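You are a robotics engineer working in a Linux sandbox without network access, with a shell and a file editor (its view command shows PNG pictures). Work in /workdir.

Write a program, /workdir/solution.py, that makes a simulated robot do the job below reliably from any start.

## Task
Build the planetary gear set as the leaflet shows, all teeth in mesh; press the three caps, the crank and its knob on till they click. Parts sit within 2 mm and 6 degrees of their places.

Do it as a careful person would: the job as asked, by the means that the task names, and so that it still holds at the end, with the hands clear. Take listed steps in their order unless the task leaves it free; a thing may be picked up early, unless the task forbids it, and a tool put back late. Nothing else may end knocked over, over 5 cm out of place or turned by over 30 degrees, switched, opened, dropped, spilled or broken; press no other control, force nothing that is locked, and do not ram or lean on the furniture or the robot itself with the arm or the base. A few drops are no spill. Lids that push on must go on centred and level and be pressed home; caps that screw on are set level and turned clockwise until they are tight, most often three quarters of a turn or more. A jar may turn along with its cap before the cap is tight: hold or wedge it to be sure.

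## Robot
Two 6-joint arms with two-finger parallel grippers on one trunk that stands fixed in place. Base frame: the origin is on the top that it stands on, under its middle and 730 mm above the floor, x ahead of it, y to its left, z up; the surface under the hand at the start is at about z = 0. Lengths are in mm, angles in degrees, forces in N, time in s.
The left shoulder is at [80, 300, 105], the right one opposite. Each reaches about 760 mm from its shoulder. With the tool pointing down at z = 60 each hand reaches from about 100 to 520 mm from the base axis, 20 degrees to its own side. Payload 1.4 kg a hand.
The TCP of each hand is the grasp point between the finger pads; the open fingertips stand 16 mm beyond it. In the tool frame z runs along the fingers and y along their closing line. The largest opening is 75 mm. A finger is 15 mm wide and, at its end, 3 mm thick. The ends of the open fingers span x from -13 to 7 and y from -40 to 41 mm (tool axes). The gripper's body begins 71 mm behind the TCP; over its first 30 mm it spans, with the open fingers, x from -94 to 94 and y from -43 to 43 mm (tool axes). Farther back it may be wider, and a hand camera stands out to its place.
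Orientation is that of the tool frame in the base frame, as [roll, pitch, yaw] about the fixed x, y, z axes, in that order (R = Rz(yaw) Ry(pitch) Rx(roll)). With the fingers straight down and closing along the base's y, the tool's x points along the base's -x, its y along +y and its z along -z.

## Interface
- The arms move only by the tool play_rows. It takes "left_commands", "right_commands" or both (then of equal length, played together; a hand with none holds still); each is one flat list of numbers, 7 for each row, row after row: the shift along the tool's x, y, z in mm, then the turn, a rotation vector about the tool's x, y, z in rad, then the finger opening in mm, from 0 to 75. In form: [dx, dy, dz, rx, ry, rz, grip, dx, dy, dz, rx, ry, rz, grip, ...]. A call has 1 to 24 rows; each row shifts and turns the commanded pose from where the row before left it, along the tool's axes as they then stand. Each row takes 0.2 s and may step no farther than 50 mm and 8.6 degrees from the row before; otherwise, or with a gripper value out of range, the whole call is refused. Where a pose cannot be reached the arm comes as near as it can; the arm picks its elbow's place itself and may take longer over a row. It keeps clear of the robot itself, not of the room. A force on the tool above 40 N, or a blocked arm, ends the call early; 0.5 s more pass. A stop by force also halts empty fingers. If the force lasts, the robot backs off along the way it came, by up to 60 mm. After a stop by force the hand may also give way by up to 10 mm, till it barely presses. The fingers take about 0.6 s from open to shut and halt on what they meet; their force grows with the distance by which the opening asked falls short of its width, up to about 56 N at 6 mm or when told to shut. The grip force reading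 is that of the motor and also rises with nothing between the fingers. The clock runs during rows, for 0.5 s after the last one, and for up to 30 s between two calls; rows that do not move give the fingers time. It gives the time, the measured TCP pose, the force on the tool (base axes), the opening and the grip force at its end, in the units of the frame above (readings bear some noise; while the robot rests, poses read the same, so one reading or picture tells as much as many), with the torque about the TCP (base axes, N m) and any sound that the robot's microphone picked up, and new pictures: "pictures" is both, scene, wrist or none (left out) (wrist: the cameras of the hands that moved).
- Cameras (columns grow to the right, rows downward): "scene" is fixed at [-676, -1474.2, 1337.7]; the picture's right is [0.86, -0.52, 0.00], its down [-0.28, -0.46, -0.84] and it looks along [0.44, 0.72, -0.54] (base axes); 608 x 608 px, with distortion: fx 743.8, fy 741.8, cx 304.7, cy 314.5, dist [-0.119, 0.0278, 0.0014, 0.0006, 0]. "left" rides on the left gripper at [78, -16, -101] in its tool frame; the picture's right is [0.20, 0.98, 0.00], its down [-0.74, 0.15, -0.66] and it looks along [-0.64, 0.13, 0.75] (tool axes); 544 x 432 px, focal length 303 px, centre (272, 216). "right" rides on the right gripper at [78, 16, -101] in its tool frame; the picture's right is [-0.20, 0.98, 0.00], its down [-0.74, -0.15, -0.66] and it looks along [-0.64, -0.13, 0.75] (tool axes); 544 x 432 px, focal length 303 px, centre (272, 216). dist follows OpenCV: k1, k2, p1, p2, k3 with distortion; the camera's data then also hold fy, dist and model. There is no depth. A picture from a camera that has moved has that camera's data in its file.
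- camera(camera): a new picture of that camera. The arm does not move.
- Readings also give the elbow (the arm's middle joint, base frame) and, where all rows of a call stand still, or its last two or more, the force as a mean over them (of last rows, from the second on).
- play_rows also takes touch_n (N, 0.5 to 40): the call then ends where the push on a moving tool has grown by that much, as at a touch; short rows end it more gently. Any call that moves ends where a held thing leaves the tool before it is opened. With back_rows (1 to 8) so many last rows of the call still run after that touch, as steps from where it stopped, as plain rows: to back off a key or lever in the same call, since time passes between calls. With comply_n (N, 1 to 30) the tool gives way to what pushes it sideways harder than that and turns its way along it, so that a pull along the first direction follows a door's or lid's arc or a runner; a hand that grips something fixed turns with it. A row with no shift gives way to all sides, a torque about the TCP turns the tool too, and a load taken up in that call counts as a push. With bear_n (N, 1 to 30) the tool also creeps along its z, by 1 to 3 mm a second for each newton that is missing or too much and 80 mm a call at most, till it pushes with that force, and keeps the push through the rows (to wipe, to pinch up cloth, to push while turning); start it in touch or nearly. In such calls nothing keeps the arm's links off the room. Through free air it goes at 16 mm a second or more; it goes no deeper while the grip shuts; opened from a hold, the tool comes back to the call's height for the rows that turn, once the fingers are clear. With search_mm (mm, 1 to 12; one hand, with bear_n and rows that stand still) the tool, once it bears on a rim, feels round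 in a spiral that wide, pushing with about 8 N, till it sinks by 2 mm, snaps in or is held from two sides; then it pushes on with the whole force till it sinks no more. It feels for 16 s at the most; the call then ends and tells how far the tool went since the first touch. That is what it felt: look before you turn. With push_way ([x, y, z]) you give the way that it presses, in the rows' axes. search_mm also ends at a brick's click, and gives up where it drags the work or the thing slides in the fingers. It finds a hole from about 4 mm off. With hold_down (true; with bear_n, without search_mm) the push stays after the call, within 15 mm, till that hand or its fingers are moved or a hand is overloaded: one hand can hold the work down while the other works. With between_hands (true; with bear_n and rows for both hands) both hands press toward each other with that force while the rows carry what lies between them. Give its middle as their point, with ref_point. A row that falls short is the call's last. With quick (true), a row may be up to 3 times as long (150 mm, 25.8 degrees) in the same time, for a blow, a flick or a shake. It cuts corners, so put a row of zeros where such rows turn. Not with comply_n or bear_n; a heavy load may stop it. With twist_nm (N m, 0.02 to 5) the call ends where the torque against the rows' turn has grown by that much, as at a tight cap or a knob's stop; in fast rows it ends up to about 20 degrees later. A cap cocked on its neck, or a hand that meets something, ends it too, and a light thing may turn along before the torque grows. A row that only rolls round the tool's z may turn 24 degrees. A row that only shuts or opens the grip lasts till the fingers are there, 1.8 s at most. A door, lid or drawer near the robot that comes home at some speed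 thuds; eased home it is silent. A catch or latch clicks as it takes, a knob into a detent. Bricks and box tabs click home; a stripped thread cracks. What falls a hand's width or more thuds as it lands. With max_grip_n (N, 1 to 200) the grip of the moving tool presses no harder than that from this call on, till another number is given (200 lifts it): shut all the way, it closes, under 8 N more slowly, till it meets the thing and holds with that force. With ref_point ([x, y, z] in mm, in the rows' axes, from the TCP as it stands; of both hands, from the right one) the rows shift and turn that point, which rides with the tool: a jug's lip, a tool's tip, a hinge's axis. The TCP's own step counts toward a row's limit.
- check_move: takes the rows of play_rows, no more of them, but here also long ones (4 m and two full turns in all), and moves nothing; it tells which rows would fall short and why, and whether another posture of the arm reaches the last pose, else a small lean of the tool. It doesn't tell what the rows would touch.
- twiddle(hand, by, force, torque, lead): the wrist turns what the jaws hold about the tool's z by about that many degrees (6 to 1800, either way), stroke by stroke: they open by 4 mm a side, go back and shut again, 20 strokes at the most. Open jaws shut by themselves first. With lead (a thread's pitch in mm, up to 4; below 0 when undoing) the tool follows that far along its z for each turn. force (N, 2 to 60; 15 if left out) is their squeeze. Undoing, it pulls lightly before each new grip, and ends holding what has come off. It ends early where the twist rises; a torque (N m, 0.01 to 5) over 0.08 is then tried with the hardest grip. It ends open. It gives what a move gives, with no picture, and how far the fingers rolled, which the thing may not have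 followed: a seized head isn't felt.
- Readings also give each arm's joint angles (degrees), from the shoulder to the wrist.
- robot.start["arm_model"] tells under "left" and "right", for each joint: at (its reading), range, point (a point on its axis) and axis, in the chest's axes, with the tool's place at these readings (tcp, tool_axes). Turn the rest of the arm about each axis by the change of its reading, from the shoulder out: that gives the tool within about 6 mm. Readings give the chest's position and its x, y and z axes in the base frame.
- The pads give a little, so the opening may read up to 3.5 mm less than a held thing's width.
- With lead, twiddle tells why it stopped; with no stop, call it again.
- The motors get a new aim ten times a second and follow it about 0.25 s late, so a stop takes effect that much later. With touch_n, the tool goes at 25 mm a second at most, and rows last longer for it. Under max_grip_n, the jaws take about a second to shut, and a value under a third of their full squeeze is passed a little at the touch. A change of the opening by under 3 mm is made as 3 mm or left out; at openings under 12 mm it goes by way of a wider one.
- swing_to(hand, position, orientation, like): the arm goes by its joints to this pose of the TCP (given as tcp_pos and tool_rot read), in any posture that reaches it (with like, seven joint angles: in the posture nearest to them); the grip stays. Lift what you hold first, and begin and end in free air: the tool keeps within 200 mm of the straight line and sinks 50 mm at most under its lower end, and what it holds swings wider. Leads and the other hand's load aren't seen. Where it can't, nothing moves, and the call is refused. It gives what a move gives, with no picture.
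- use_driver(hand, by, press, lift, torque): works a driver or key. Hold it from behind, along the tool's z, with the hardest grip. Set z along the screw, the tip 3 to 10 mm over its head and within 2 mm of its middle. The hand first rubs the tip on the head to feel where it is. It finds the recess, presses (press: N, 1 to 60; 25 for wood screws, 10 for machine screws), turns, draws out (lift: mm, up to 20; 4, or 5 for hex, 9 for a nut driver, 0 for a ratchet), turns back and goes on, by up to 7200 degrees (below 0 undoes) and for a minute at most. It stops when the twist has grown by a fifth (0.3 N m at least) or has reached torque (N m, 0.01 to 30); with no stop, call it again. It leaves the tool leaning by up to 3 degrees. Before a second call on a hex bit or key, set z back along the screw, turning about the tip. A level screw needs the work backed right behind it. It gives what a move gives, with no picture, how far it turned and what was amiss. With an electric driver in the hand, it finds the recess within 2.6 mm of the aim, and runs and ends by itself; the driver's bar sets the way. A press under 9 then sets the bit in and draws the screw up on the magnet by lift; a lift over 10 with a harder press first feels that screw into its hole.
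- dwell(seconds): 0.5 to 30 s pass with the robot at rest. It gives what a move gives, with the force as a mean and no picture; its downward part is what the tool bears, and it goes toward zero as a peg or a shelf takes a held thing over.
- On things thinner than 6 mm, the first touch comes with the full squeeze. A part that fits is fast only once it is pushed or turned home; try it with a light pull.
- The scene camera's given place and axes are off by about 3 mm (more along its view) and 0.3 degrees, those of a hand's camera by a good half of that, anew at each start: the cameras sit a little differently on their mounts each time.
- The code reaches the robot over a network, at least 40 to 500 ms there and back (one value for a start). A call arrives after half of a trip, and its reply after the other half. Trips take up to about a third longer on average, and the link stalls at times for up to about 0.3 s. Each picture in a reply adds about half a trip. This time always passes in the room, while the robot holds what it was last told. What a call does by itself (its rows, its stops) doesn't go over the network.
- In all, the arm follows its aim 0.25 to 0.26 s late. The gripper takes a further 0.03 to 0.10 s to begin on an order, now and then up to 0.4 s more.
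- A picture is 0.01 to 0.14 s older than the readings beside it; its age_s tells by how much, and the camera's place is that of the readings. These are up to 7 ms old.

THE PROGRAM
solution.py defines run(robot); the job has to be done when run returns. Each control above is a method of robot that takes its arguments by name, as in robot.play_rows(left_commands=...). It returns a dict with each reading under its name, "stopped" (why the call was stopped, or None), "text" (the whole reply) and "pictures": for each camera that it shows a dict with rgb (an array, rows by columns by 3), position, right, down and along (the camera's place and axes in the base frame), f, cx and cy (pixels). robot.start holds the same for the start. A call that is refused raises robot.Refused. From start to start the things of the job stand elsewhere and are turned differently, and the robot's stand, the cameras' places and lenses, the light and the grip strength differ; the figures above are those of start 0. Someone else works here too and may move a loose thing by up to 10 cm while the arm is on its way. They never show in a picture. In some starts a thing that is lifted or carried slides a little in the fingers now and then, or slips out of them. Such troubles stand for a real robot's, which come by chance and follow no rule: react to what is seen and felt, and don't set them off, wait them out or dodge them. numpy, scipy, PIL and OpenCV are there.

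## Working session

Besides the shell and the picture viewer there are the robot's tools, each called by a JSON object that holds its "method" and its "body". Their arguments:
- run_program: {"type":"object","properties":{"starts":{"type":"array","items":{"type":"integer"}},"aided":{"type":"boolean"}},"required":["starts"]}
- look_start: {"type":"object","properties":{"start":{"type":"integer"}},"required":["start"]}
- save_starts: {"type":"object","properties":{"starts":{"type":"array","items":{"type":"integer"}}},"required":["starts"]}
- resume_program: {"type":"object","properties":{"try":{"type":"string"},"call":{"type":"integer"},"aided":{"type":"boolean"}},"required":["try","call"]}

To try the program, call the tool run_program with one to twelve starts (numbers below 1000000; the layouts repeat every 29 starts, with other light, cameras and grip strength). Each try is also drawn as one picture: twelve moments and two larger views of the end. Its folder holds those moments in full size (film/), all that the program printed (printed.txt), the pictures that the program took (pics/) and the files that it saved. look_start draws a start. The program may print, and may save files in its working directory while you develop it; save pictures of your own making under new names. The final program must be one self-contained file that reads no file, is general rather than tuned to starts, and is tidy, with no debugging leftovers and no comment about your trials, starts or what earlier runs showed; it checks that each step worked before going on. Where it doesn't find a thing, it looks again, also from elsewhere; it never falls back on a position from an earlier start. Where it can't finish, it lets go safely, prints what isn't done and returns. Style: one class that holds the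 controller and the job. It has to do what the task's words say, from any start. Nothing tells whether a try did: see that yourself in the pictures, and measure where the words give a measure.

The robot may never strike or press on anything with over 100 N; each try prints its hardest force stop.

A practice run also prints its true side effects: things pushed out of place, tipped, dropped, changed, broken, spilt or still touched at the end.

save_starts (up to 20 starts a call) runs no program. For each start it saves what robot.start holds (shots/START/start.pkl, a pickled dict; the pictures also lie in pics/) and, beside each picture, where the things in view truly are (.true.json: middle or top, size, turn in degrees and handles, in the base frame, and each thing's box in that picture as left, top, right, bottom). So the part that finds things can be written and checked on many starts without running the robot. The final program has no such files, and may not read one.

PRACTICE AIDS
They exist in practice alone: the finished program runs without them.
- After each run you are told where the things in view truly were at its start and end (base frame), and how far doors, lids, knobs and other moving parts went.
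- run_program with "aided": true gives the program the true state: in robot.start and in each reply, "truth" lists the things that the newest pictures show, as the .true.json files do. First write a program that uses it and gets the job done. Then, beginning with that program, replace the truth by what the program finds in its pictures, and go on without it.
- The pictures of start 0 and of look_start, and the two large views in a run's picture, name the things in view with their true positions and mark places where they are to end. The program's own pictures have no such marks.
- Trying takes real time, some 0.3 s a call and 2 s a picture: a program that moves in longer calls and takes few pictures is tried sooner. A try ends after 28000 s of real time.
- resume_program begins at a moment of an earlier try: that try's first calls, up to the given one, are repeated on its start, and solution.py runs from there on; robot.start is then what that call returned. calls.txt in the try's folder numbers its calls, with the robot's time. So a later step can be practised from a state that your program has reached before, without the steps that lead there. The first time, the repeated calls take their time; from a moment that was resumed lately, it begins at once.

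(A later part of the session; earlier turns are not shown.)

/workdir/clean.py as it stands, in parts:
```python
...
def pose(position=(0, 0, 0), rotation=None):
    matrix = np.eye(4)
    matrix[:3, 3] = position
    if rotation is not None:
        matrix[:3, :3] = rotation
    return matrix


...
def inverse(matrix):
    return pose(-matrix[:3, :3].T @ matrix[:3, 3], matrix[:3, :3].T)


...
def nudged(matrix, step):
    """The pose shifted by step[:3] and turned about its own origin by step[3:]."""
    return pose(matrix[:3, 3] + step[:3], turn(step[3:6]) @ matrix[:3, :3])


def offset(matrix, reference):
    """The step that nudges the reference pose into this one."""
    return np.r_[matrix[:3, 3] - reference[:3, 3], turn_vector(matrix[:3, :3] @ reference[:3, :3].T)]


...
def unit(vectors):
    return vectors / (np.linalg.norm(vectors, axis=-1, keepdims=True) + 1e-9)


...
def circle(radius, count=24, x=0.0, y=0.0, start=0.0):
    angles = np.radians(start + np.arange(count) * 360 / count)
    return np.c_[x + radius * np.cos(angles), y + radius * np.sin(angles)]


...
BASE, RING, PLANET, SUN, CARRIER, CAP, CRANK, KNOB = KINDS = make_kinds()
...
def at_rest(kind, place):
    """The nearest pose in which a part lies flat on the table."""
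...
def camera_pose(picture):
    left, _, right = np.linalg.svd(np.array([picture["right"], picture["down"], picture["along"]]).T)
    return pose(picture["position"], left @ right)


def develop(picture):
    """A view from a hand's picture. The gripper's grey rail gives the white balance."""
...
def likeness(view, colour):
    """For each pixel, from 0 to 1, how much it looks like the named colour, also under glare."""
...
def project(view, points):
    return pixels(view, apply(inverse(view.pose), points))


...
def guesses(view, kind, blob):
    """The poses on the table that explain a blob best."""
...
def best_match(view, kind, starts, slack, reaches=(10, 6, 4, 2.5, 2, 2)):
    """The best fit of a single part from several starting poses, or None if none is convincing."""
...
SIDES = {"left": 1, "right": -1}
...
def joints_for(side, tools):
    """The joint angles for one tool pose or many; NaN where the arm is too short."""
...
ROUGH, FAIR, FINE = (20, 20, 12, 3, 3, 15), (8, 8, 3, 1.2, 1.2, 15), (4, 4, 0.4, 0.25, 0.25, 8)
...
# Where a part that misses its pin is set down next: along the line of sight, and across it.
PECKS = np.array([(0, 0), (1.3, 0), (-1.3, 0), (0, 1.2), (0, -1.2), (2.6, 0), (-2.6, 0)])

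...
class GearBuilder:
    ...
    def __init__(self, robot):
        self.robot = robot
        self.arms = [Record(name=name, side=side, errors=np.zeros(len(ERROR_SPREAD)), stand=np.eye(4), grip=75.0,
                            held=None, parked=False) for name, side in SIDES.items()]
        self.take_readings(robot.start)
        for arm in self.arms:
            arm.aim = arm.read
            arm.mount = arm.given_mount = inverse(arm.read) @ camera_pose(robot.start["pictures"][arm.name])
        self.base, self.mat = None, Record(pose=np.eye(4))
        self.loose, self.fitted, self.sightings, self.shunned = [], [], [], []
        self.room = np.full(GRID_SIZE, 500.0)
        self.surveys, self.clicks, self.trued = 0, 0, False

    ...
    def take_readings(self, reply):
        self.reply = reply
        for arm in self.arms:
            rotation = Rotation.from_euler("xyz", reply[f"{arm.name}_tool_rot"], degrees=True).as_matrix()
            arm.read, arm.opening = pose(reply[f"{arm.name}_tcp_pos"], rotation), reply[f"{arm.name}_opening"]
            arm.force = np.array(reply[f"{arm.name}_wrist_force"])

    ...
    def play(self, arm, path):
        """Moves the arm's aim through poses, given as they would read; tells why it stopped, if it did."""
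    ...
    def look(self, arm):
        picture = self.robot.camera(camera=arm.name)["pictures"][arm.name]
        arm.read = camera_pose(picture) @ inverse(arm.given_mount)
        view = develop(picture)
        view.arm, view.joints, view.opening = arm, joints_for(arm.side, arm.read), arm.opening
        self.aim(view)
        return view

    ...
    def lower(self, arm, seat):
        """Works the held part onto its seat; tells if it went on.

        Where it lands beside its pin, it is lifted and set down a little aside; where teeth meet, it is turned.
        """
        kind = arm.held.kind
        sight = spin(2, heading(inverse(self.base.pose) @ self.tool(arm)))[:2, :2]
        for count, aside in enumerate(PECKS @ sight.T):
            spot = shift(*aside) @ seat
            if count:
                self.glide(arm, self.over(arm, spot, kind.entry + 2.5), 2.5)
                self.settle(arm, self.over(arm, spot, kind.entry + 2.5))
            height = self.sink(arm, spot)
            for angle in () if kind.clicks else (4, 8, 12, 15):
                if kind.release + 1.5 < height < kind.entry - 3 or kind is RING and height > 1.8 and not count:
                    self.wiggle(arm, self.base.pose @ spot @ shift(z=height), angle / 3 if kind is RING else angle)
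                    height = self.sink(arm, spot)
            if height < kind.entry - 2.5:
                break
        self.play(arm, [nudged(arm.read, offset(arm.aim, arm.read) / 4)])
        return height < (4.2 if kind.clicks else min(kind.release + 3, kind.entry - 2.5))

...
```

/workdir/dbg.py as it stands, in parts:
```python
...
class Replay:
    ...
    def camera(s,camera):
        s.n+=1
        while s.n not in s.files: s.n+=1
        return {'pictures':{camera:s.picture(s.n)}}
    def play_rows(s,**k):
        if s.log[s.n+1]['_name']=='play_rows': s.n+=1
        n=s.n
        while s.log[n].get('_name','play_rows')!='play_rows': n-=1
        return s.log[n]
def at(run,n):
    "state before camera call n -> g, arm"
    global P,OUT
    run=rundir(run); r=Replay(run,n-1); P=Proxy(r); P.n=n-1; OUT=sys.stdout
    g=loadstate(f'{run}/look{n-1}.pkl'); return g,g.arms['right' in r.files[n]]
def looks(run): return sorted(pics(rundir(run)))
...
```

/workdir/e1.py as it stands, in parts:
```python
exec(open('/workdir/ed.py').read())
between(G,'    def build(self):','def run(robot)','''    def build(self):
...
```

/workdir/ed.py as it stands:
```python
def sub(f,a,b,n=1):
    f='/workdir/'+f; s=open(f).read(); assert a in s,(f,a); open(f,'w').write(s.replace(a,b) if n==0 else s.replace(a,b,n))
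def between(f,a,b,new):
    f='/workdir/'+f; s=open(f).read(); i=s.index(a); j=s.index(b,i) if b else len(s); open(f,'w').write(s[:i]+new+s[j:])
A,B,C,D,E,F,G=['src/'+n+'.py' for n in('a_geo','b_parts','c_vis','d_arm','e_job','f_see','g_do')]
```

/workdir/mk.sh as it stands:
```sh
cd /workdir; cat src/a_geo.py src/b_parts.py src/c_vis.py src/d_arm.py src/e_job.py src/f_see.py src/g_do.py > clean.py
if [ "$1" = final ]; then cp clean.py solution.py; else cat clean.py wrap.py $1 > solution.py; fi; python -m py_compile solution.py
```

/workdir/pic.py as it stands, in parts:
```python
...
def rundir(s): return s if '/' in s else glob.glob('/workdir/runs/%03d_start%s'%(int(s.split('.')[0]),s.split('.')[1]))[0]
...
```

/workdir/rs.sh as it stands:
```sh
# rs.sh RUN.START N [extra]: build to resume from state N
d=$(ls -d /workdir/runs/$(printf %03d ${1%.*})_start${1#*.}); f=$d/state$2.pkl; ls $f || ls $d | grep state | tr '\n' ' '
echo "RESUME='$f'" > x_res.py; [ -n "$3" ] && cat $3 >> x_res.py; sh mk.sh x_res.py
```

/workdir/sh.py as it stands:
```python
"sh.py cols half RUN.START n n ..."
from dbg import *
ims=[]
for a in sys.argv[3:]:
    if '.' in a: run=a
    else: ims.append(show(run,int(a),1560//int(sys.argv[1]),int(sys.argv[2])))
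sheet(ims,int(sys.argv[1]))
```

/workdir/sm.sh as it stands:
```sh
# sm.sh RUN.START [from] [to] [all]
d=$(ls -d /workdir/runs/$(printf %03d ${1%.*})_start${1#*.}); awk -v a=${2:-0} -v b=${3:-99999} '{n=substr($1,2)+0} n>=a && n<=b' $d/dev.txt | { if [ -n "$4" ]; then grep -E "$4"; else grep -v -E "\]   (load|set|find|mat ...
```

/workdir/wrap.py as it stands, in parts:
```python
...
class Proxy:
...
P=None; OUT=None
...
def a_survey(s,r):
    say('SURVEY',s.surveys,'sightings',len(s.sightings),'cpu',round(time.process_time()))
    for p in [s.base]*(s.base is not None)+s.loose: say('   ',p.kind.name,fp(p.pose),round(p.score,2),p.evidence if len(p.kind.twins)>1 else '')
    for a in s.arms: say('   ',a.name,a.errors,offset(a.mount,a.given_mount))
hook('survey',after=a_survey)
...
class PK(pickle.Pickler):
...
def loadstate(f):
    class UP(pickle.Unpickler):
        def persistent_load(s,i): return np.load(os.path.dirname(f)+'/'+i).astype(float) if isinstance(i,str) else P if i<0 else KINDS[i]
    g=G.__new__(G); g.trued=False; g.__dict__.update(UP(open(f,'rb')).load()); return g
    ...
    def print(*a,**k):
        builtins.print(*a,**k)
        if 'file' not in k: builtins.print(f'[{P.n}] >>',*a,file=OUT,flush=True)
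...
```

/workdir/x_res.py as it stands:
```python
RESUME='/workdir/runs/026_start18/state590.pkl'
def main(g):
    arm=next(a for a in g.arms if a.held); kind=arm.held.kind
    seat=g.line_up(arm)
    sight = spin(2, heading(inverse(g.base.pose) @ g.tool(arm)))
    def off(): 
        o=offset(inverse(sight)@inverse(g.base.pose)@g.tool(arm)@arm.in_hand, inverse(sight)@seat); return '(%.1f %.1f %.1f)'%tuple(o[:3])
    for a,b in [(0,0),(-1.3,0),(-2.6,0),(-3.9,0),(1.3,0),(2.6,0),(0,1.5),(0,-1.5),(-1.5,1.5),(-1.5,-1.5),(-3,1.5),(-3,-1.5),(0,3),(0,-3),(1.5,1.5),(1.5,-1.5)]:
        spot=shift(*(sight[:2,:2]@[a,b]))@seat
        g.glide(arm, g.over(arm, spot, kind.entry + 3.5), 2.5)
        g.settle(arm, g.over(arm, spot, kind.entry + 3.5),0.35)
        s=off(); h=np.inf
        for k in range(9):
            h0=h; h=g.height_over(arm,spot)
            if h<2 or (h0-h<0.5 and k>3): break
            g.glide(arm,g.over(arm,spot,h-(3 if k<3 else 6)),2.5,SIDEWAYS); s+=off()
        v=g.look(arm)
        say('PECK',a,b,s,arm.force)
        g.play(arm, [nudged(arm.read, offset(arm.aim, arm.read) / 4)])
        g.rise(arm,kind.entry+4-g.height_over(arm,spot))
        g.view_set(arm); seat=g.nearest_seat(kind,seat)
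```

```bash
cd /workdir && cat > k12.py <<'EOF'
from dbg import *
np.set_printoptions(precision=2,linewidth=220)
run=sys.argv[1]; h=sys.argv[2]; side=SIDES[h]
L=pickle.load(open(rundir(run)+'/log.pkl','rb'))
M=pose([77.8,-16*side,-101.6])
g=loadstate(sorted(glob.glob(rundir(run)+'/state*.pkl'))[0]); arm=g.arms[h=='right']
k=0
for i,(a,b) in enumerate(zip(L,L[1:])):
    if b.get('_name')=='camera' and b['_args']['camera']==h and a.get('_name')=='play_rows':
        k+=1
        if k%int(sys.argv[3]): continue
        r=pose(a[h+'_tcp_pos'],Rotation.from_euler('xyz',a[h+'_tool_rot'],degrees=True).as_matrix())
        c=camera_pose(b['_cam'])@inverse(arm.given_mount)
        q=np.array(a[h+'_joint angles'])
        jr,jc=joints_for(side,r),joints_for(side,c)
        print(i,'o%2.0f'%a[h+'_opening'],jr.round(0),'read-q',(jr-q[:6]).round(1),'cam-read',(jc-jr).round(2),'world',offset(c,r)[:3].round(1))
EOF
python k12.py 26.18 left 4
```

```text
7 o 0 [66.  6. 90. 80. 90. -0.] read-q [ -0.    0.   90.4 -11.   10.4 -90. ] cam-read [ 0.03  0.04 -0.04  0.07  0.06  0.08] world [-0.   0.1  0. ]
15 o74 [-24. -14. 110.  83.  90.  20.] read-q [  0.   -0.  110.1 -27.1   7.3 -70.1] cam-read [ 0.01  0.18 -0.06 -0.06 -0.15  0.06] world [ 0.8 -0.2 -0.2]
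44 o74 [ 10.  11. 102.  77.  89.   8.] read-q [  0.   -0.  101.9 -25.   11.9 -80.9] cam-read [ 0.01  0.02  0.01  0.01 -0.03 -0.01] world [-0.1 -0.1 -0.1]
60 o26 [16. 46. 64. 69. 90. 25.] read-q [ -0.    0.   63.9   5.1  21.2 -64.9] cam-read [-0.05  0.1  -0.15  0.06 -0.02  0.03] world [ 0.4  0.2 -0. ]
91 o19 [40. 34. 75. 70. 90. 71.] read-q [ -0.    0.   75.   -5.3  20.5 -19.3] cam-read [-0.08  0.09 -0.1  -0.03 -0.15 -0.03] world [ 0.5 -0.2 -0.1]
105 o47 [73. 25. 98. 56. 90. 83.] read-q [ -0.1  -0.   97.7 -41.3  33.8  -6.8] cam-read [-0.05  0.07 -0.02 -0.08 -0.09  0.02] world [ 0.1 -0.3 -0.3]
119 o32 [  55.   39.   67.   73.   90. -101.] read-q [   0.    -0.    66.6    6.7   16.9 -191.2] cam-read [-0.07 -0.19  0.38 -0.33  0.11 -0.06] world [ 0.6  0.6 -0.2]
280 o30 [ 18.  24. 100.  55.  90.  52.] read-q [  0.   -0.  100.  -44.9  35.  -38.7] cam-read [-0.06  0.14 -0.17  0.09 -0.09 -0.01] world [ 0.4  0.  -0.1]
318 o22 [ 55.  39.  64.  76.  91. -97.] read-q [  -0.    -0.1   64.3   11.8   14.8 -187.7] cam-read [-0.03 -0.15  0.29 -0.3   0.13  0.04] world [ 0.5  0.3 -0.1]
332 o13 [52. 21. 94. 64. 90. 62.] read-q [  0.    0.1  93.9 -29.8  26.  -28.1] cam-read [-0.09  0.07  0.02 -0.12 -0.13 -0.05] world [ 0.4 -0.2 -0.4]
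353 o28 [ 19.  -8. 127.  61.  90.  24.] read-q [ -0.   -0.  126.5 -65.4  29.  -65.8] cam-read [ 0.03  0.07 -0.04 -0.02 -0.02 -0.01] world [ 0.2 -0.2 -0.1]
365 o13 [ 49.  36.  66.  76.  90. -88.] read-q [   0.    -0.    66.    10.4   13.9 -178.7] cam-read [ 0.02 -0.1   0.23 -0.16  0.12  0.03] world [ 0.   0.3 -0.2]
480 o34 [ 58.  13. 111.  55.  90. -54.] read-q [   0.    -0.   110.9  -55.8   35.3 -144.3] cam-read [ 0.11  0.03  0.04 -0.1   0.16  0.01] world [ 0.  -0.3 -0.2]
494 o19 [ 51.  40.  62.  76.  89. -98.] read-q [   0.    -0.    62.3   13.9   13.3 -188. ] cam-read [-0.03 -0.2   0.37 -0.27  0.15 -0.02] world [ 0.4  0.6 -0. ]
575 o29 [ 54.   8. 122.  26.  69. -40.] read-q [   0.    -0.   122.2  -96.    42.9 -109.6] cam-read [ 0.14 -0.01 -0.05 -0.02  0.19  0.14] world [-0.2 -0.5  0.2]
609 o14 [ 74.  37.  92.  49. 150. -90.] read-q [   0.1    0.    92.3  -43.4  101.  -239.9] cam-read [-0.27 -0.3   0.44 -0.68  0.11 -0.57] world [1.8 1.1 0.7]
653 o14 [ 74.  37.  93.  48. 150. -91.] read-q [  -0.1   -0.1   92.6  -44.   101.  -240.8] cam-read [-0.22 -0.08  0.12 -0.23  0.21 -0.23] world [1.5 0.9 0.8]
689 o14 [ 74.  37.  92.  50. 149. -90.] read-q [  -0.     0.1   91.6  -41.8   99.5 -239.5] cam-read [-0.27 -0.2   0.24 -0.47  0.14 -0.42] world [1.9 0.9 0.9]
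729 o14 [ 74.  38.  90.  52. 150. -88.] read-q [   0.     0.    89.8  -38.1   98.2 -238.1] cam-read [-0.21 -0.27  0.39 -0.52  0.14 -0.4 ] world [1.4 1.1 0.7]
754 o14 [ 74.  37.  91.  50. 150. -89.] read-q [  -0.    -0.1   91.4  -41.1   99.9 -239.5] cam-read [-0.23 -0.17  0.12 -0.22  0.15 -0.26] world [1.6 0.9 1.1]
782 o14 [ 74.  39.  89.  52. 150. -87.] read-q [  -0.    -0.    89.3  -36.9   98.  -237.6] cam-read [-0.2  -0.15  0.14 -0.28  0.21 -0.31] world [1.5 0.7 1. ]
848 o14 [ 74.  36.  92.  50. 151. -90.] read-q [   0.     0.    92.2  -42.5  101.1 -241.1] cam-read [-0.24 -0.17  0.23 -0.36  0.16 -0.29] world [1.6 1.1 0.7]
896 o14 [ 74.  36.  91.  51. 151. -90.] read-q [   0.    -0.1   91.5  -40.9  100.  -240.7] cam-read [-0.18 -0.18  0.23 -0.31  0.16 -0.24] world [1.2 0.9 0.8]
961 o14 [ 74.  37.  90.  52. 150. -89.] read-q [   0.    -0.    90.1  -37.9   98.3 -239.1] cam-read [-0.2  -0.18  0.22 -0.53  0.11 -0.47] world [1.5 0.4 0.7]
1007 o14 [ 74.  39.  85.  58. 150. -85.] read-q [  -0.1    0.1   85.   -27.    91.7 -234.5] cam-read [-0.16 -0.31  0.42 -0.51  0.16 -0.37] world [1.1 0.9 0.9]
1040 o14 [ 74.  40.  87.  55. 150. -86.] read-q [   0.1   -0.    87.   -31.7   94.3 -235.2] cam-read [-0.24 -0.3   0.44 -0.55  0.19 -0.41] world [1.6 1.3 0.8]
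1080 o14 [ 74.  42.  84.  59. 150. -83.] read-q [   0.     0.1   83.7  -24.6   90.4 -232.2] cam-read [-0.2  -0.25  0.4  -0.46  0.2  -0.34] world [1.3 1.1 0.7]
1111 o14 [ 74.  42.  83.  60. 149. -82.] read-q [   0.    -0.    82.9  -23.3   89.5 -231. ] cam-read [-0.21 -0.2   0.27 -0.38  0.19 -0.31] world [1.5 1.  0.8]
1152 o14 [ 74.  42.  81.  63. 150. -81.] read-q [  -0.1    0.1   80.8  -18.2   87.2 -230.8] cam-read [-0.24 -0.25  0.34 -0.27  0.15 -0.24] world [1.5 1.6 0.8]
1183 o14 [ 74.  41.  84.  58. 149. -81.] read-q [  -0.     0.1   83.6  -25.4   90.9 -230. ] cam-read [-0.24 -0.29  0.65 -0.69  0.23 -0.63] world [1.6 1.6 0. ]
1219 o14 [ 74.  40.  87.  55. 150. -86.] read-q [  -0.    -0.1   86.6  -31.    94.  -235.2] cam-read [-0.23 -0.18  0.21 -0.24  0.16 -0.22] world [1.5 1.2 0.9]
1274 o14 [ 54.   4. 116.  36.  69. -41.] read-q [   0.1   -0.1  115.8  -79.5   32.9 -109.7] cam-read [ 0.09  0.08 -0.1   0.04  0.16 -0.01] world [ 0.1 -0.3 -0.1]
```

```bash
cd /workdir
python - <<'EOF'
exec(open('/workdir/ed.py').read())
sub(E,'''        picture = self.robot.camera(camera=arm.name)["pictures"][arm.name]
        arm.read = camera_pose(picture) @ inverse(arm.given_mount)
        view = develop(picture)
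''','''        """A picture from a hand that has come to rest, with the joint readings that belong to it."""
        self.take_readings(self.robot.dwell(seconds=0.5))
        view = develop(self.robot.camera(camera=arm.name)["pictures"][arm.name])
''')
sub(E,"arm.mount = arm.given_mount = inverse","arm.mount = inverse")
sub(E,"PECKS = np.array([(0, 0), (1.3, 0), (-1.3, 0), (0, 1.2), (0, -1.2), (2.6, 0), (-2.6, 0)])",
 "PECKS = np.array([(0, 0), (-1.3, 0), (1.3, 0), (0, 1.2), (0, -1.2), (-2.6, 0), (2.6, 0), *circle(2.4, 4, start=45)])")
sub(G,'''            if height < kind.entry - 2.5:
                break
        self.play(arm, [nudged(arm.read, offset(arm.aim, arm.read) / 4)])
        return height < (4.2 if kind.clicks else min(kind.release + 3, kind.entry - 2.5))''',
'''            if height < (3.8 if kind.clicks else kind.entry - 2.5):
                break
        self.play(arm, [nudged(arm.read, offset(arm.aim, arm.read) / 4)])
        return height < (3.8 if kind.clicks else min(kind.release + 3, kind.entry - 2.5))''')
sub('wrap.py',"offset(a.mount,a.given_mount)","a.mount[:3,3]")
sub('dbg.py',"    def play_rows(s,**k):","""    def dwell(s,seconds):
        if s.log[s.n+1]['_name']=='dwell': s.n+=1
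        n=s.n
        while s.log[n].get('_name','play_rows')=='camera': n-=1
        return s.log[n]
    def play_rows(s,**k):""")
sub('dbg.py',"""    run=rundir(run); r=Replay(run,n-1); P=Proxy(r); P.n=n-1; OUT=sys.stdout
    g=loadstate(f'{run}/look{n-1}.pkl'); return""","""    run=rundir(run); m=n-1-(not os.path.exists(f'{run}/look{n-1}.pkl')); r=Replay(run,m); P=Proxy(r); P.n=m; OUT=sys.stdout
    g=loadstate(f'{run}/look{m}.pkl'); return""")
EOF
grep -n given_mount *.py src/*.py | grep -v -E "^(clean|solution|k1[12])" | cut -c1-100; sh rs.sh 26.18 590
```

```text
grid.py:13:            rows.append(dict(n=n,side=arm.side,joints=v.joints,rel=inverse(v.pose)@f.pose
/workdir/runs/026_start18/state590.pkl
```

{"method": "resume_program", "body": {"try": "026_start18", "call": 590}}

```text
start 18: the program ran to its end; ended at 886 s after 74 calls; force stops 0; side effects: none; picture: runs/028_start18/film.png
truly, at the start (base frame, mm): gear base middle [378.0, -29.0, 18.0], turned -2.0 degrees; ring gear middle [473.0, 120.0, 6.0], turned -176.0 degrees; planet gear middle [335.0, -152.0, 6.0], turned 84.0 degrees; planet gear middle [396.0, -249.0, 6.0], turned -6.0 degrees; planet gear middle [185.0, -75.0, 6.0], turned 67.0 degrees; sun gear middle [394.0, -170.0, 21.0], turned 29.0 degrees; planet carrier middle [355.0, 148.0, 4.0], turned -177.0 degrees; pin cap middle [514.0, -130.0, 6.0], turned 134.0 degrees; pin cap middle [233.0, 222.0, 6.0], turned 72.0 degrees; pin cap middle [246.0, 9.0, 6.0], turned -119.0 degrees; crank arm middle [595.0, -300.0, 9.0], turned -141.0 degrees; crank knob middle [345.0, -263.0, 7.0], turned -99.0 degrees; vise head middle [390.0, -355.0, 23.0], turned -98.0 degrees; square stem middle [485.0, -380.0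, 60.0], turned -90.0 degrees; rotary crank middle [317.0, -369.0, 12.0], turned -80.0 degrees; brass sleeve middle [400.0, -425.0, 18.0], turned -82.0 degrees
truly, at the end (base frame, mm): gear base middle [376.0, -26.0, 18.0], turned -2.0 degrees; ring gear middle [376.0, -25.0, 15.0], turned -161.0 degrees; planet gear middle [377.0, 5.0, 15.0], turned 104.0 degrees; planet gear middle [402.0, -41.0, 15.0], turned -103.0 degrees; planet gear middle [350.0, -40.0, 15.0], turned -105.0 degrees; sun gear middle [376.0, -26.0, 30.0], turned -123.0 degrees; planet carrier middle [377.0, -19.0, 25.0], turned -2.0 degrees; pin cap middle [401.0, -42.0, 36.0], turned -166.0 degrees; pin cap middle [377.0, 4.0, 36.0], turned -71.0 degrees; pin cap middle [350.0, -39.0, 36.0], turned 78.0 degrees; crank arm middle [366.0, -41.0, 52.0], turned -123.0 degrees; crank knob middle [355.0, -58.0, 63.0], turned -137.0 degrees; knurled nut middle [320.0, -450.0, 7.0], turned 90.0 degrees; rotary crank middle [317.0, -369.0, 12.0], turned -80.0 degrees; jaw shaft middle [305.0, -580.0, 24.0], turned 90.0 degrees; brass sleeve middle [400.0, -425.0, 18.0], turned -82.0 degrees
The gear set is built.
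```

```bash
cd /workdir && sh sm.sh 28.18 | cut -c1-110; sh mk.sh
```

```text
[617 811]   lined (-21.0,31.1,51.0 h-71.0) (339,-40,82 yaw-163 pitch-59) [-0.23  0.04 11.47  0.18  0.03 -0.1 ]
[620 814]   lowered 0.1 [-0.71 -1.23  0.11 -0.1  -0.08 -0.01]
[624 820]   press 20 F [0.2, 1.06, 19.16] peak [-2.8 -1.1 -8.9] after [-2.2 -0.2 -0.3  0.3 -0.3  0.1] 
[626 825]       [] 6 z 72.5 F [-0.1, -1.7, 4.3] o 13.6  heard: snap
[627 826]   press 28 F [0.66, 0.62, 27.06] peak [ -3.1   0.8 -14. ] after [ 0.1  0.5 -1.4  0.5 -0.6  0.1] SNAP
[632 842] OVERSEE left (387,-4,95 yaw60 pitch-10)
[634 843] SEAT crank knob 0.0 True
[636 845] TURN 28.6
[656 871]   train 30.2 -> error -1.4
[660 875]   turned -0.3
[664] >> The set is built.
[664 886] END
```

{"method": "run_program", "body": {"starts": [22,23,24,25,26,27,28]}}

```text
start 22: the program ran to its end; ended at 807 s after 612 calls; force stops 0; side effects: none; picture: runs/029_start22/film.png
truly, at the start (base frame, mm): gear base middle [365.0, 6.0, 18.0], turned -94.0 degrees; ring gear middle [425.0, 249.0, 6.0], turned -62.0 degrees; planet gear middle [334.0, -265.0, 6.0], turned 169.0 degrees; planet gear middle [146.0, -143.0, 6.0], turned -178.0 degrees; planet gear middle [504.0, 12.0, 6.0], turned -63.0 degrees; sun gear middle [231.0, 36.0, 21.0], turned 137.0 degrees; planet carrier middle [286.0, 184.0, 4.0], turned -80.0 degrees; pin cap middle [416.0, 110.0, 6.0], turned 126.0 degrees; pin cap middle [513.0, 122.0, 6.0], turned 68.0 degrees; crank arm middle [235.0, -48.0, 9.0], turned -38.0 degrees; crank knob middle [413.0, -163.0, 7.0], turned -60.0 degrees; vise head middle [390.0, -355.0, 23.0], turned -98.0 degrees; square stem middle [485.0, -380.0, 60.0], turned -90.0 degrees; rotary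 crank middle [317.0, -369.0, 12.0], turned -80.0 degrees; brass sleeve middle [400.0, -425.0, 18.0], turned -82.0 degrees; knurled nut middle [320.0, -450.0, 7.0], turned 90.0 degrees
truly, at the end (base frame, mm): gear base middle [365.0, 5.0, 18.0], turned -94.0 degrees; ring gear middle [365.0, 5.0, 15.0], turned 57.0 degrees; planet gear middle [352.0, 32.0, 15.0], turned -137.0 degrees; planet gear middle [349.0, -20.0, 15.0], turned 13.0 degrees; planet gear middle [395.0, 3.0, 15.0], turned -77.0 degrees; sun gear middle [365.0, 5.0, 30.0], turned -4.0 degrees; planet carrier middle [361.0, -1.0, 25.0], turned 145.0 degrees; pin cap middle [395.0, 3.0, 36.0], turned 172.0 degrees; pin cap middle [352.0, 32.0, 36.0], turned -18.0 degrees; pin cap middle [348.0, -20.0, 36.0], turned 31.0 degrees; crank arm middle [364.0, -13.0, 52.0], turned -94.0 degrees; crank knob middle [363.0, -33.0, 63.0], turned -163.0 degrees; knurled nut middle [320.0, -450.0, 7.0], turned 90.0 degrees; rotary crank middle [317.0, -369.0, 12.0], turned -80.0 degrees; brass sleeve middle [400.0, -425.0, 18.0], turned -82.0 degrees; jaw shaft middle [305.0, -580.0, 24.0], turned 90.0 degrees
The gear set is built.

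start 23: the program ran to its end; ended at 1238 s after 746 calls; force stops 0; side effects: none; picture: runs/029_start23/film.png
truly, at the start (base frame, mm): gear base middle [437.0, 33.0, 18.0], turned 157.0 degrees; ring gear middle [440.0, 240.0, 6.0], turned 21.0 degrees; planet gear middle [304.0, -100.0, 6.0], turned -163.0 degrees; planet gear middle [460.0, -196.0, 6.0], turned -86.0 degrees; planet gear middle [272.0, 29.0, 6.0], turned 173.0 degrees; sun gear middle [270.0, -33.0, 21.0], turned 4.0 degrees; planet carrier middle [265.0, 194.0, 4.0], turned 167.0 degrees; pin cap middle [323.0, -4.0, 6.0], turned 169.0 degrees; pin cap middle [321.0, 67.0, 6.0], turned 70.0 degrees; pin cap middle [218.0, 12.0, 6.0], turned 144.0 degrees; crank arm middle [342.0, -223.0, 9.0], turned -44.0 degrees; crank knob middle [329.0, 121.0, 7.0], turned 77.0 degrees; vise head middle [390.0, -305.0, 23.0], turned -98.0 degrees; square stem middle [485.0, -330.0, 60.0], turned -90.0 degrees; brass sleeve middle [400.0, -375.0, 18.0], turned -82.0 degrees; rotary crank middle [317.0, -319.0, 12.0], turned -80.0 degrees
truly, at the end (base frame, mm): gear base middle [436.0, 35.0, 18.0], turned 155.0 degrees; ring gear middle [436.0, 35.0, 15.0], turned 156.0 degrees; planet gear middle [424.0, 8.0, 15.0], turned 23.0 degrees; planet gear middle [418.0, 59.0, 15.0], turned -38.0 degrees; planet gear middle [466.0, 38.0, 15.0], turned 112.0 degrees; sun gear middle [436.0, 35.0, 30.0], turned 95.0 degrees; planet carrier middle [432.0, 41.0, 25.0], turned 35.0 degrees; pin cap middle [423.0, 8.0, 36.0], turned 55.0 degrees; pin cap middle [466.0, 38.0, 36.0], turned 117.0 degrees; pin cap middle [419.0, 59.0, 36.0], turned 20.0 degrees; crank arm middle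 [437.0, 17.0, 52.0], turned -86.0 degrees; crank knob middle [438.0, -3.0, 63.0], turned -46.0 degrees; knurled nut middle [320.0, -400.0, 7.0], turned 90.0 degrees; jaw shaft middle [305.0, -530.0, 24.0], turned 90.0 degrees; rotary crank middle [317.0, -319.0, 12.0], turned -80.0 degrees; brass sleeve middle [400.0, -375.0, 18.0], turned -82.0 degrees
Setback: something is in the way of the left hand.
The gear set is built.

start 24: the program ran to its end; ended at 2449 s after 1901 calls; force stops 0; side effects: none; picture: runs/029_start24/film.png
truly, at the start (base frame, mm): gear base middle [416.0, -50.0, 18.0], turned 158.0 degrees; ring gear middle [421.0, 189.0, 6.0], turned -95.0 degrees; planet gear middle [362.0, -177.0, 6.0], turned 178.0 degrees; planet gear middle [376.0, 83.0, 6.0], turned 14.0 degrees; planet gear middle [482.0, -259.0, 6.0], turned -22.0 degrees; sun gear middle [199.0, -178.0, 21.0], turned -157.0 degrees; planet carrier middle [306.0, 120.0, 4.0], turned -94.0 degrees; pin cap middle [231.0, 186.0, 6.0], turned -103.0 degrees; pin cap middle [216.0, -240.0, 6.0], turned 55.0 degrees; pin cap middle [301.0, -181.0, 6.0], turned 108.0 degrees; crank arm middle [378.0, -280.0, 9.0], turned -85.0 degrees; crank knob middle [214.0, 110.0, 7.0], turned -59.0 degrees; vise head middle [390.0, -355.0, 23.0], turned -98.0 degrees; square stem middle [485.0, -380.0, 60.0], turned -90.0 degrees; rotary crank middle [317.0, -369.0, 12.0], turned -80.0 degrees; brass sleeve middle [400.0, -425.0, 18.0], turned -82.0 degrees
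truly, at the end (base frame, mm): gear base middle [419.0, -47.0, 18.0], turned 158.0 degrees; ring gear middle [419.0, -48.0, 15.0], turned 47.0 degrees; planet gear middle [401.0, -23.0, 15.0], turned -36.0 degrees; planet gear middle [407.0, -75.0, 15.0], turned 173.0 degrees; planet gear middle [449.0, -43.0, 15.0], turned -9.0 degrees; sun gear middle [419.0, -47.0, 30.0], turned 36.0 degrees; planet carrier middle [425.0, -46.0, 25.0], turned -83.0 degrees; pin cap middle [448.0, -43.0, 36.0], turned -134.0 degrees; pin cap middle [407.0, -75.0, 36.0], turned -13.0 degrees; pin cap middle [400.0, -23.0, 36.0], turned -142.0 degrees; crank arm middle [404.0, -57.0, 52.0], turned -144.0 degrees; crank knob middle [287.0, 5.0, 7.0], turned -59.0 degrees; knurled nut middle [320.0, -450.0, 7.0], turned 90.0 degrees; rotary crank middle [317.0, -369.0, 12.0], turned -80.0 degrees; brass sleeve middle [400.0, -425.0, 18.0], turned -82.0 degrees; vise head middle [390.0, -355.0, 23.0], turned -98.0 degrees
Setback: the crank knob did not go on.
Setback: the crank knob did not go on.
Setback: the crank knob did not go on.
Setback: the crank knob did not go on.
Setback: the crank knob did not go on.
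Setback: the crank knob did not go on.
Setback: the crank knob did not go on.
Setback: the crank knob did not go on.
Setback: the crank knob did not go on.
Setback: the crank knob did not go on.
Setback: the crank knob did not go on.
Setback: the crank knob did not go on.
Setback: the crank knob did not go on.
Setback: the crank knob did not go on.
Setback: the crank knob did not go on.
Setback: the crank knob did not go on.
Setback: the crank knob did not go on.
Not done: crank knob.

start 25: the program ran to its end; ended at 1078 s after 661 calls; force stops 0; side effects: none; picture: runs/029_start25/film.png
truly, at the start (base frame, mm): gear base middle [389.0, 21.0, 18.0], turned 0.0 degrees; ring gear middle [406.0, 187.0, 6.0], turned -167.0 degrees; planet gear middle [437.0, -267.0, 6.0], turned 19.0 degrees; planet gear middle [175.0, -214.0, 6.0], turned 41.0 degrees; sun gear middle [280.0, -158.0, 21.0], turned -41.0 degrees; planet carrier middle [159.0, 32.0, 4.0], turned 103.0 degrees; pin cap middle [367.0, -239.0, 6.0], turned -59.0 degrees; pin cap middle [235.0, 195.0, 6.0], turned -177.0 degrees; pin cap middle [196.0, 166.0, 6.0], turned 173.0 degrees; crank arm middle [436.0, -155.0, 9.0], turned 169.0 degrees; crank knob middle [296.0, -266.0, 7.0], turned 20.0 degrees; square stem middle [435.0, -380.0, 60.0], turned -90.0 degrees; vise head middle [340.0, -355.0, 23.0], turned -98.0 degrees; brass sleeve middle [350.0, -425.0, 18.0], turned -82.0 degrees; rotary crank middle [267.0, -369.0, 12.0], turned -80.0 degrees; knurled nut middle [270.0, -450.0, 7.0], turned 90.0 degrees
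truly, at the end (base frame, mm): gear base middle [392.0, 21.0, 18.0], turned 0.0 degrees; ring gear middle [392.0, 21.0, 15.0], turned -49.0 degrees; planet gear middle [392.0, 51.0, 15.0], turned 167.0 degrees; planet gear middle [366.0, 5.0, 15.0], turned -43.0 degrees; planet gear middle [419.0, 6.0, 15.0], turned 47.0 degrees; sun gear middle [392.0, 21.0, 30.0], turned -29.0 degrees; planet carrier middle [392.0, 28.0, 25.0], turned 0.0 degrees; pin cap middle [418.0, 6.0, 36.0], turned 60.0 degrees; pin cap middle [392.0, 51.0, 36.0], turned 50.0 degrees; pin cap middle [366.0, 6.0, 36.0], turned -1.0 degrees; crank arm middle [383.0, 5.0, 52.0], turned -119.0 degrees; crank knob middle [373.0, -12.0, 63.0], turned -30.0 degrees; knurled nut middle [270.0, -450.0, 7.0], turned 90.0 degrees; rotary crank middle [267.0, -369.0, 12.0], turned -80.0 degrees; brass sleeve middle [350.0, -425.0, 18.0], turned -82.0 degrees; vise head middle [340.0, -355.0, 23.0], turned -98.0 degrees
The gear set is built.

start 26: the program ran to its end; ended at 878 s after 673 calls; force stops 0; side effects: none; picture: runs/029_start26/film.png
truly, at the start (base frame, mm): gear base middle [391.0, 128.0, 18.0], turned -74.0 degrees; ring gear middle [458.0, 309.0, 6.0], turned -165.0 degrees; planet gear middle [248.0, 120.0, 6.0], turned -25.0 degrees; planet gear middle [350.0, -31.0, 6.0], turned -114.0 degrees; planet gear middle [434.0, -112.0, 6.0], turned 84.0 degrees; sun gear middle [360.0, -136.0, 21.0], turned 149.0 degrees; planet carrier middle [241.0, 222.0, 4.0], turned 118.0 degrees; pin cap middle [513.0, 127.0, 6.0], turned 89.0 degrees; pin cap middle [288.0, -46.0, 6.0], turned -13.0 degrees; pin cap middle [410.0, 8.0, 6.0], turned 87.0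 degrees; crank arm middle [232.0, 40.0, 9.0], turned 116.0 degrees; crank knob middle [165.0, 64.0, 7.0], turned -151.0 degrees; brass sleeve middle [400.0, -275.0, 18.0], turned -82.0 degrees; vise head middle [390.0, -205.0, 23.0], turned -98.0 degrees; vise pedestal middle [420.0, -420.0, 16.0], turned -90.0 degrees; jaw shaft middle [305.0, -430.0, 24.0], turned 90.0 degrees
truly, at the end (base frame, mm): gear base middle [393.0, 133.0, 18.0], turned -74.0 degrees; ring gear middle [393.0, 133.0, 15.0], turned 147.0 degrees; planet gear middle [386.0, 104.0, 15.0], turned -176.0 degrees; planet gear middle [422.0, 142.0, 15.0], turned -146.0 degrees; planet gear middle [371.0, 154.0, 15.0], turned 64.0 degrees; sun gear middle [393.0, 133.0, 30.0], turned -15.0 degrees; planet carrier middle [388.0, 138.0, 25.0], turned 45.0 degrees; pin cap middle [386.0, 104.0, 36.0], turned 80.0 degrees; pin cap middle [422.0, 142.0, 36.0], turned 87.0 degrees; pin cap middle [372.0, 154.0, 36.0], turned 19.0 degrees; crank arm middle [376.0, 138.0, 52.0], turned 165.0 degrees; crank knob middle [356.0, 143.0, 63.0], turned 4.0 degrees; jaw shaft middle [305.0, -430.0, 24.0], turned 90.0 degrees; bobbin rest middle [322.0, -618.0, 23.0], turned -93.0 degrees; vise pedestal middle [420.0, -420.0, 16.0], turned -90.0 degrees; vise head middle [390.0, -205.0, 23.0], turned -98.0 degrees
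The gear set is built.

start 27: the program ran to its end; ended at 910 s after 648 calls; force stops 0; side effects: none; picture: runs/029_start27/film.png
truly, at the start (base frame, mm): gear base middle [400.0, 147.0, 18.0], turned -178.0 degrees; ring gear middle [367.0, 353.0, 6.0], turned -112.0 degrees; planet gear middle [391.0, 26.0, 6.0], turned -156.0 degrees; planet gear middle [275.0, 25.0, 6.0], turned -96.0 degrees; planet gear middle [447.0, -74.0, 6.0], turned -9.0 degrees; sun gear middle [504.0, 83.0, 21.0], turned -85.0 degrees; planet carrier middle [249.0, 216.0, 4.0], turned 110.0 degrees; pin cap middle [144.0, 24.0, 6.0], turned 24.0 degrees; pin cap middle [510.0, 180.0, 6.0], turned 151.0 degrees; crank arm middle [197.0, 68.0, 9.0], turned -2.0 degrees; crank knob middle [213.0, -46.0, 7.0], turned 42.0 degrees; brass sleeve middle [400.0, -275.0, 18.0], turned -82.0 degrees; vise head middle [390.0, -205.0, 23.0], turned -98.0 degrees; vise pedestal middle [420.0, -420.0, 16.0], turned -90.0 degrees; jaw shaft middle [305.0, -430.0, 24.0], turned 90.0 degrees; travel vise leaflet middle [644.0, -420.0, 133.0], turned -90.0 degrees
truly, at the end (base frame, mm): gear base middle [402.0, 147.0, 18.0], turned -179.0 degrees; ring gear middle [402.0, 147.0, 15.0], turned 43.0 degrees; planet gear middle [403.0, 117.0, 15.0], turned 49.0 degrees; planet gear middle [427.0, 163.0, 15.0], turned -99.0 degrees; planet gear middle [375.0, 161.0, 15.0], turned -12.0 degrees; sun gear middle [402.0, 147.0, 30.0], turned 151.0 degrees; planet carrier middle [408.0, 151.0, 25.0], turned -58.0 degrees; pin cap middle [427.0, 163.0, 36.0], turned 131.0 degrees; pin cap middle [402.0, 117.0, 36.0], turned 133.0 degrees; pin cap middle [375.0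, 161.0, 36.0], turned 114.0 degrees; crank arm middle [410.0, 163.0, 52.0], turned 61.0 degrees; crank knob middle [420.0, 180.0, 63.0], turned 122.0 degrees; jaw shaft middle [305.0, -430.0, 24.0], turned 90.0 degrees; vise pedestal middle [420.0, -420.0, 16.0], turned -90.0 degrees; bobbin rest middle [322.0, -618.0, 23.0], turned -93.0 degrees; brass sleeve middle [400.0, -275.0, 18.0], turned -82.0 degrees
The gear set is built.

start 28: the program ran to its end; ended at 1133 s after 763 calls; force stops 0; side effects: none; picture: runs/029_start28/film.png
truly, at the start (base frame, mm): gear base middle [389.0, 11.0, 18.0], turned -87.0 degrees; ring gear middle [456.0, 167.0, 6.0], turned -114.0 degrees; planet gear middle [327.0, -146.0, 6.0], turned 174.0 degrees; planet gear middle [252.0, -234.0, 6.0], turned -168.0 degrees; planet gear middle [232.0, 168.0, 6.0], turned 39.0 degrees; sun gear middle [152.0, -47.0, 21.0], turned -58.0 degrees; planet carrier middle [305.0, 264.0, 4.0], turned 26.0 degrees; pin cap middle [507.0, 38.0, 6.0], turned 19.0 degrees; pin cap middle [214.0, -44.0, 6.0], turned -139.0 degrees; pin cap middle [379.0, -222.0, 6.0], turned 27.0 degrees; crank arm middle [490.0, -132.0, 9.0], turned -30.0 degrees; crank knob middle [344.0, 151.0, 7.0], turned 162.0 degrees; vise head middle [390.0, -305.0, 23.0], turned -98.0 degrees; square stem middle [485.0, -330.0, 60.0], turned -90.0 degrees; brass sleeve middle [400.0, -375.0, 18.0], turned -82.0 degrees; rotary crank middle [317.0, -319.0, 12.0], turned -80.0 degrees
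truly, at the end (base frame, mm): gear base middle [389.0, 9.0, 18.0], turned -86.0 degrees; ring gear middle [388.0, 8.0, 15.0], turned -134.0 degrees; planet gear middle [371.0, 33.0, 15.0], turned -125.0 degrees; planet gear middle [419.0, 11.0, 15.0], turned -128.0 degrees; planet gear middle [376.0, -19.0, 15.0], turned -128.0 degrees; sun gear middle [389.0, 9.0, 30.0], turned 154.0 degrees; planet carrier middle [385.0, 15.0, 25.0], turned 34.0 degrees; pin cap middle [419.0, 11.0, 36.0], turned -129.0 degrees; pin cap middle [376.0, -18.0, 36.0], turned 67.0 degrees; pin cap middle [372.0, 33.0, 36.0], turned -41.0 degrees; crank arm middle [373.0, 17.0, 52.0], turned 154.0 degrees; crank knob middle [355.0, 26.0, 63.0], turned -117.0 degrees; knurled nut middle [320.0, -400.0, 7.0], turned 90.0 degrees; jaw shaft middle [305.0, -530.0, 24.0], turned 90.0 degrees; rotary crank middle [317.0, -319.0, 12.0], turned -80.0 degrees; brass sleeve middle [400.0, -375.0, 18.0], turned -82.0 degrees
The gear set is built.
```

```bash
cd /workdir && sh sm.sh 29.24 0 9999 "PLAN crank knob|lined .*51.0" | head -5;  n=$(sh sm.sh 29.24 0 9999 "PLAN crank knob" | head -1 | sed 's/\[\([0-9]*\).*/\1/'); W=130 sh sm.sh 29.24 $n 9999 "find|load|lowered|>>" | head -34
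```

```text
[515 736] PLAN crank knob (208.0,109.9 h30.7) right (209,109,25 yaw121 pitch-0) 
[546 777]   lined (-22.9,-30.0,51.0 h-67.8) (388,-89,88 yaw29 pitch-0) [ 0.15  0.16 11.31  0.04 -0.08 -0.04]
[624 875]   lined (-23.8,-29.6,51.0 h-159.3) (387,-86,88 yaw-63 pitch-0) [ 0.22 -0.89 11.48  0.04  0.11 -0.28]
[698 967]   lined (-26.1,-26.9,51.0 h-59.4) (384,-86,87 yaw38 pitch0) [-0.2  -0.04 10.91  0.12  0.04 -0.17]
[758 1042]   lined (-26.9,-26.4,51.0 h-105.9) (383,-84,87 yaw-9 pitch0) [-0.29  0.04 11.64 -0.12  0.26 -0.2 ]
[518 742]   find (208.0,106.9 h30.7) moved 3.0 [ 0.31 -0.31]
[525 750]   find (209.4,106.0 h30.7) moved 1.6 [ 0.44 -0.44]
[530 754]   find (210.5,105.1 h30.7) moved 1.4 [ 0.75 -0.75]
[537 762]   load [-1.16  0.11 -0.06  0.07 -0.44 -0.47] 0.75/18  [ 0.76 -0.76]
[540 770]   load [ 0.09 -0.26 -0.02  0.15  0.06  0.48] 0.87/20  [ 0.8 -0.8]
[548 780]   lowered 6.8 [-0.99 -0.89  6.75 -0.14  0.04 -0.04]
[551 784]   lowered 7.1 [-1.63 -0.9   7.07 -0.33  0.16  0.06]
[558 793]   lowered 6.4 [-1.28 -1.72  6.39 -0.15  0.26 -0.04]
[565 801]   lowered 6.7 [-2.37 -1.63  6.72 -0.25  0.44  0.06]
[574 811]   lowered 6.6 [-1.86 -0.61  6.58  0.05 -0.31  0.07]
[582 821]   lowered 6.3 [-1.78 -0.85  6.34 -0.11  0.18 -0.04]
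[586 826]   lowered 6.9 [-1.31 -0.24  6.92  0.04 -0.08 -0.04]
[591 832]   lowered 6.4 [-2.29 -1.2   6.42 -0.29  0.3  -0.04]
[595 838]   lowered 6.9 [-1.46 -0.48  6.86 -0.05  0.1  -0.04]
[600 844]   lowered 7.1 [-0.81 -2.11  7.07 -0.21  0.34 -0.14]
[604 850]   lowered 7.0 [-1.56 -1.54  7.04 -0.15  0.03 -0.04]
[606] >> Setback: the crank knob did not go on.
[609 859]   load [-0.23  0.39 -0.03 -0.02  0.26 -0.17] 0.78/18  [ 1.02 -1.02]
[626 878]   lowered 8.1 [-0.14 -0.42  8.14  0.1  -0.18  0.22]
[632 885]   lowered 7.7 [-0.64 -0.25  7.74  0.15 -0.28 -0.08]
[637 891]   lowered 7.7 [-0.38 -0.22  7.73  0.08  0.01 -0.08]
[641 896]   lowered 7.8 [-1.02 -0.31  7.79 -0.01  0.19 -0.08]
[645 901]   lowered 7.8 [-1.21 -0.47  7.79 -0.1   0.15  0.02]
[655 912]   lowered 8.1 [-0.36 -0.87  8.11  0.07 -0.09  0.02]
[660 918]   lowered 7.9 [-1.75 -0.79  7.92  0.07  0.01  0.02]
[663 923]   lowered 7.8 [-1.34 -0.9   7.76  0.03  0.1  -0.08]
[672 933]   lowered 7.5 [-1.84  0.03  7.51 -0.04  0.07  0.12]
[678 940]   lowered 6.9 [-0.79  0.45  6.87  0.01 -0.01  0.12]
[683 946]   lowered 8.1 [-1.44 -0.59  8.05 -0.02  0.19  0.12]
[685] >> Setback: the crank knob did not go on.
[689 957]   load [ 0.27 -0.41 -0.12 -0.11  0.35  0.74] 0.74/17  [ 1.22 -1.22]
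[700 970]   lowered 7.1 [-2.19 -1.05  7.08 -0.27  0.36 -0.07]
[705 976]   lowered 7.3 [-1.06 -0.79  7.32 -0.04 -0.08 -0.07]
[710 982]   lowered 7.3 [-1.3  -0.63  7.26 -0.22  0.14 -0.07]
```

```bash
cd /workdir && sh sm.sh 29.24 0 120 "knob" | head; python sh.py 5 42 29.24 518 525 530 537 540
```

```text
[54 86]     crank knob (208.0,109.9 h30.7) 2.41 [ 0.16 -0.16]
```

View /workdir/v/a.png

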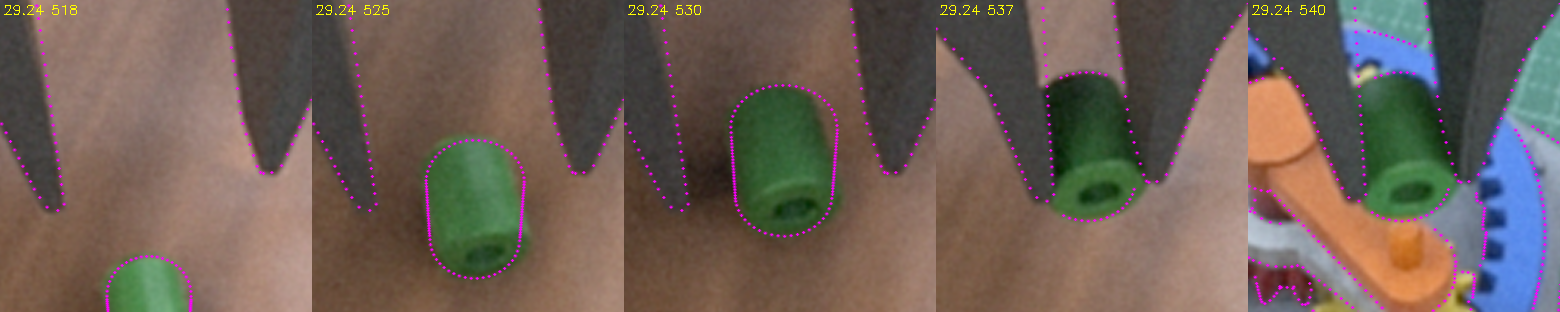

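```bash
cd /workdir && cat > k13.py <<'EOF'
from dbg import *
import dbg
def both(v,near):
    mask=((likeness(v,'green')>0.4)&(v.hidden<0.5)).astype(np.uint8)
    c,lab,st,ce=cv2.connectedComponentsWithStats(cv2.morphologyEx(mask,cv2.MORPH_OPEN,np.ones((3,3),np.uint8)))
    p=project(v,np.r_[near,7]); 
    if c<2: return
    l=1+np.argmin(np.linalg.norm(ce[1:]-p,axis=1))
    if np.linalg.norm(ce[l]-p)>25: return
    out=[]
    for rest in KNOB.rests:
        k=Record(**KNOB.__dict__); k.rests=[rest]
        fs=[best_match(v,KNOB,[s],SL) for s in guesses(v,k,lab==l)]; fs=[f for f in fs if f]
        f=max(fs,key=lambda f:f.score,default=None)
        out.append('%.2f/%.2f/%d z%+.1f'%(f.score,f.share,f.count,(f.pose-at_rest(KNOB,f.pose))[2,3]) if f else '-')
    d=np.r_[near,7]-v.pose[:3,3]
    return 'dist %.0f az %.0f el %.0f'%(np.linalg.norm(d),math.degrees(math.atan2(d[1],d[0])),math.degrees(math.asin(-unit(d)[2]))),'lying',out[0],'standing',out[1]
run=sys.argv[1]; near=np.array(eval(sys.argv[2]),float)
late=loadstate(rundir(run)+'/'+sorted((f for f in os.listdir(rundir(run)) if f.startswith('state')),key=lambda f:int(f[5:-4]))[0])
for n in looks(run)[:18]+[int(a) for a in sys.argv[3:]]:
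    n=max(k for k in looks(run) if k<=n); g,arm=at(run,n); dbg.OUT=open('/dev/null','w')
    SL=ROUGH if n<60 else FAIR
    if n<60:
        for a,b in zip(g.arms,late.arms): a.errors,a.stand,a.mount=b.errors,b.stand,b.mount
    v=g.look(arm); r=both(v,near)
    if r: print(n,*r)
EOF
python k13.py 29.24 "(210,108)" 518 525 530
```

```text
12 dist 266 az -10 el 68 lying 0.88/1.00/100 z-11.0 standing 0.71/0.79/73 z-2.6
15 dist 282 az -51 el 64 lying 0.86/1.00/100 z-9.1 standing 0.84/1.00/92 z+2.2
18 dist 293 az -65 el 58 lying 0.82/1.00/100 z-8.1 standing 0.81/1.00/92 z+0.5
21 dist 310 az -59 el 51 lying 0.86/1.00/100 z-7.2 standing 0.86/1.00/92 z-4.9
36 dist 340 az 94 el 46 lying - standing -
39 dist 355 az 68 el 44 lying 0.78/1.00/100 z-9.3 standing -
42 dist 414 az 76 el 37 lying 0.81/1.00/100 z-8.4 standing -
45 dist 446 az 80 el 34 lying 0.69/1.00/96 z-12.0 standing -
518 dist 183 az 108 el 64 lying 0.88/1.00/100 z-5.2 standing 0.59/0.67/62 z+3.4
525 dist 156 az 108 el 58 lying 0.87/1.00/100 z-3.1 standing 0.61/0.73/67 z+2.3
530 dist 144 az 108 el 55 lying 0.85/0.96/96 z-3.8 standing 0.54/0.63/58 z+0.1
```

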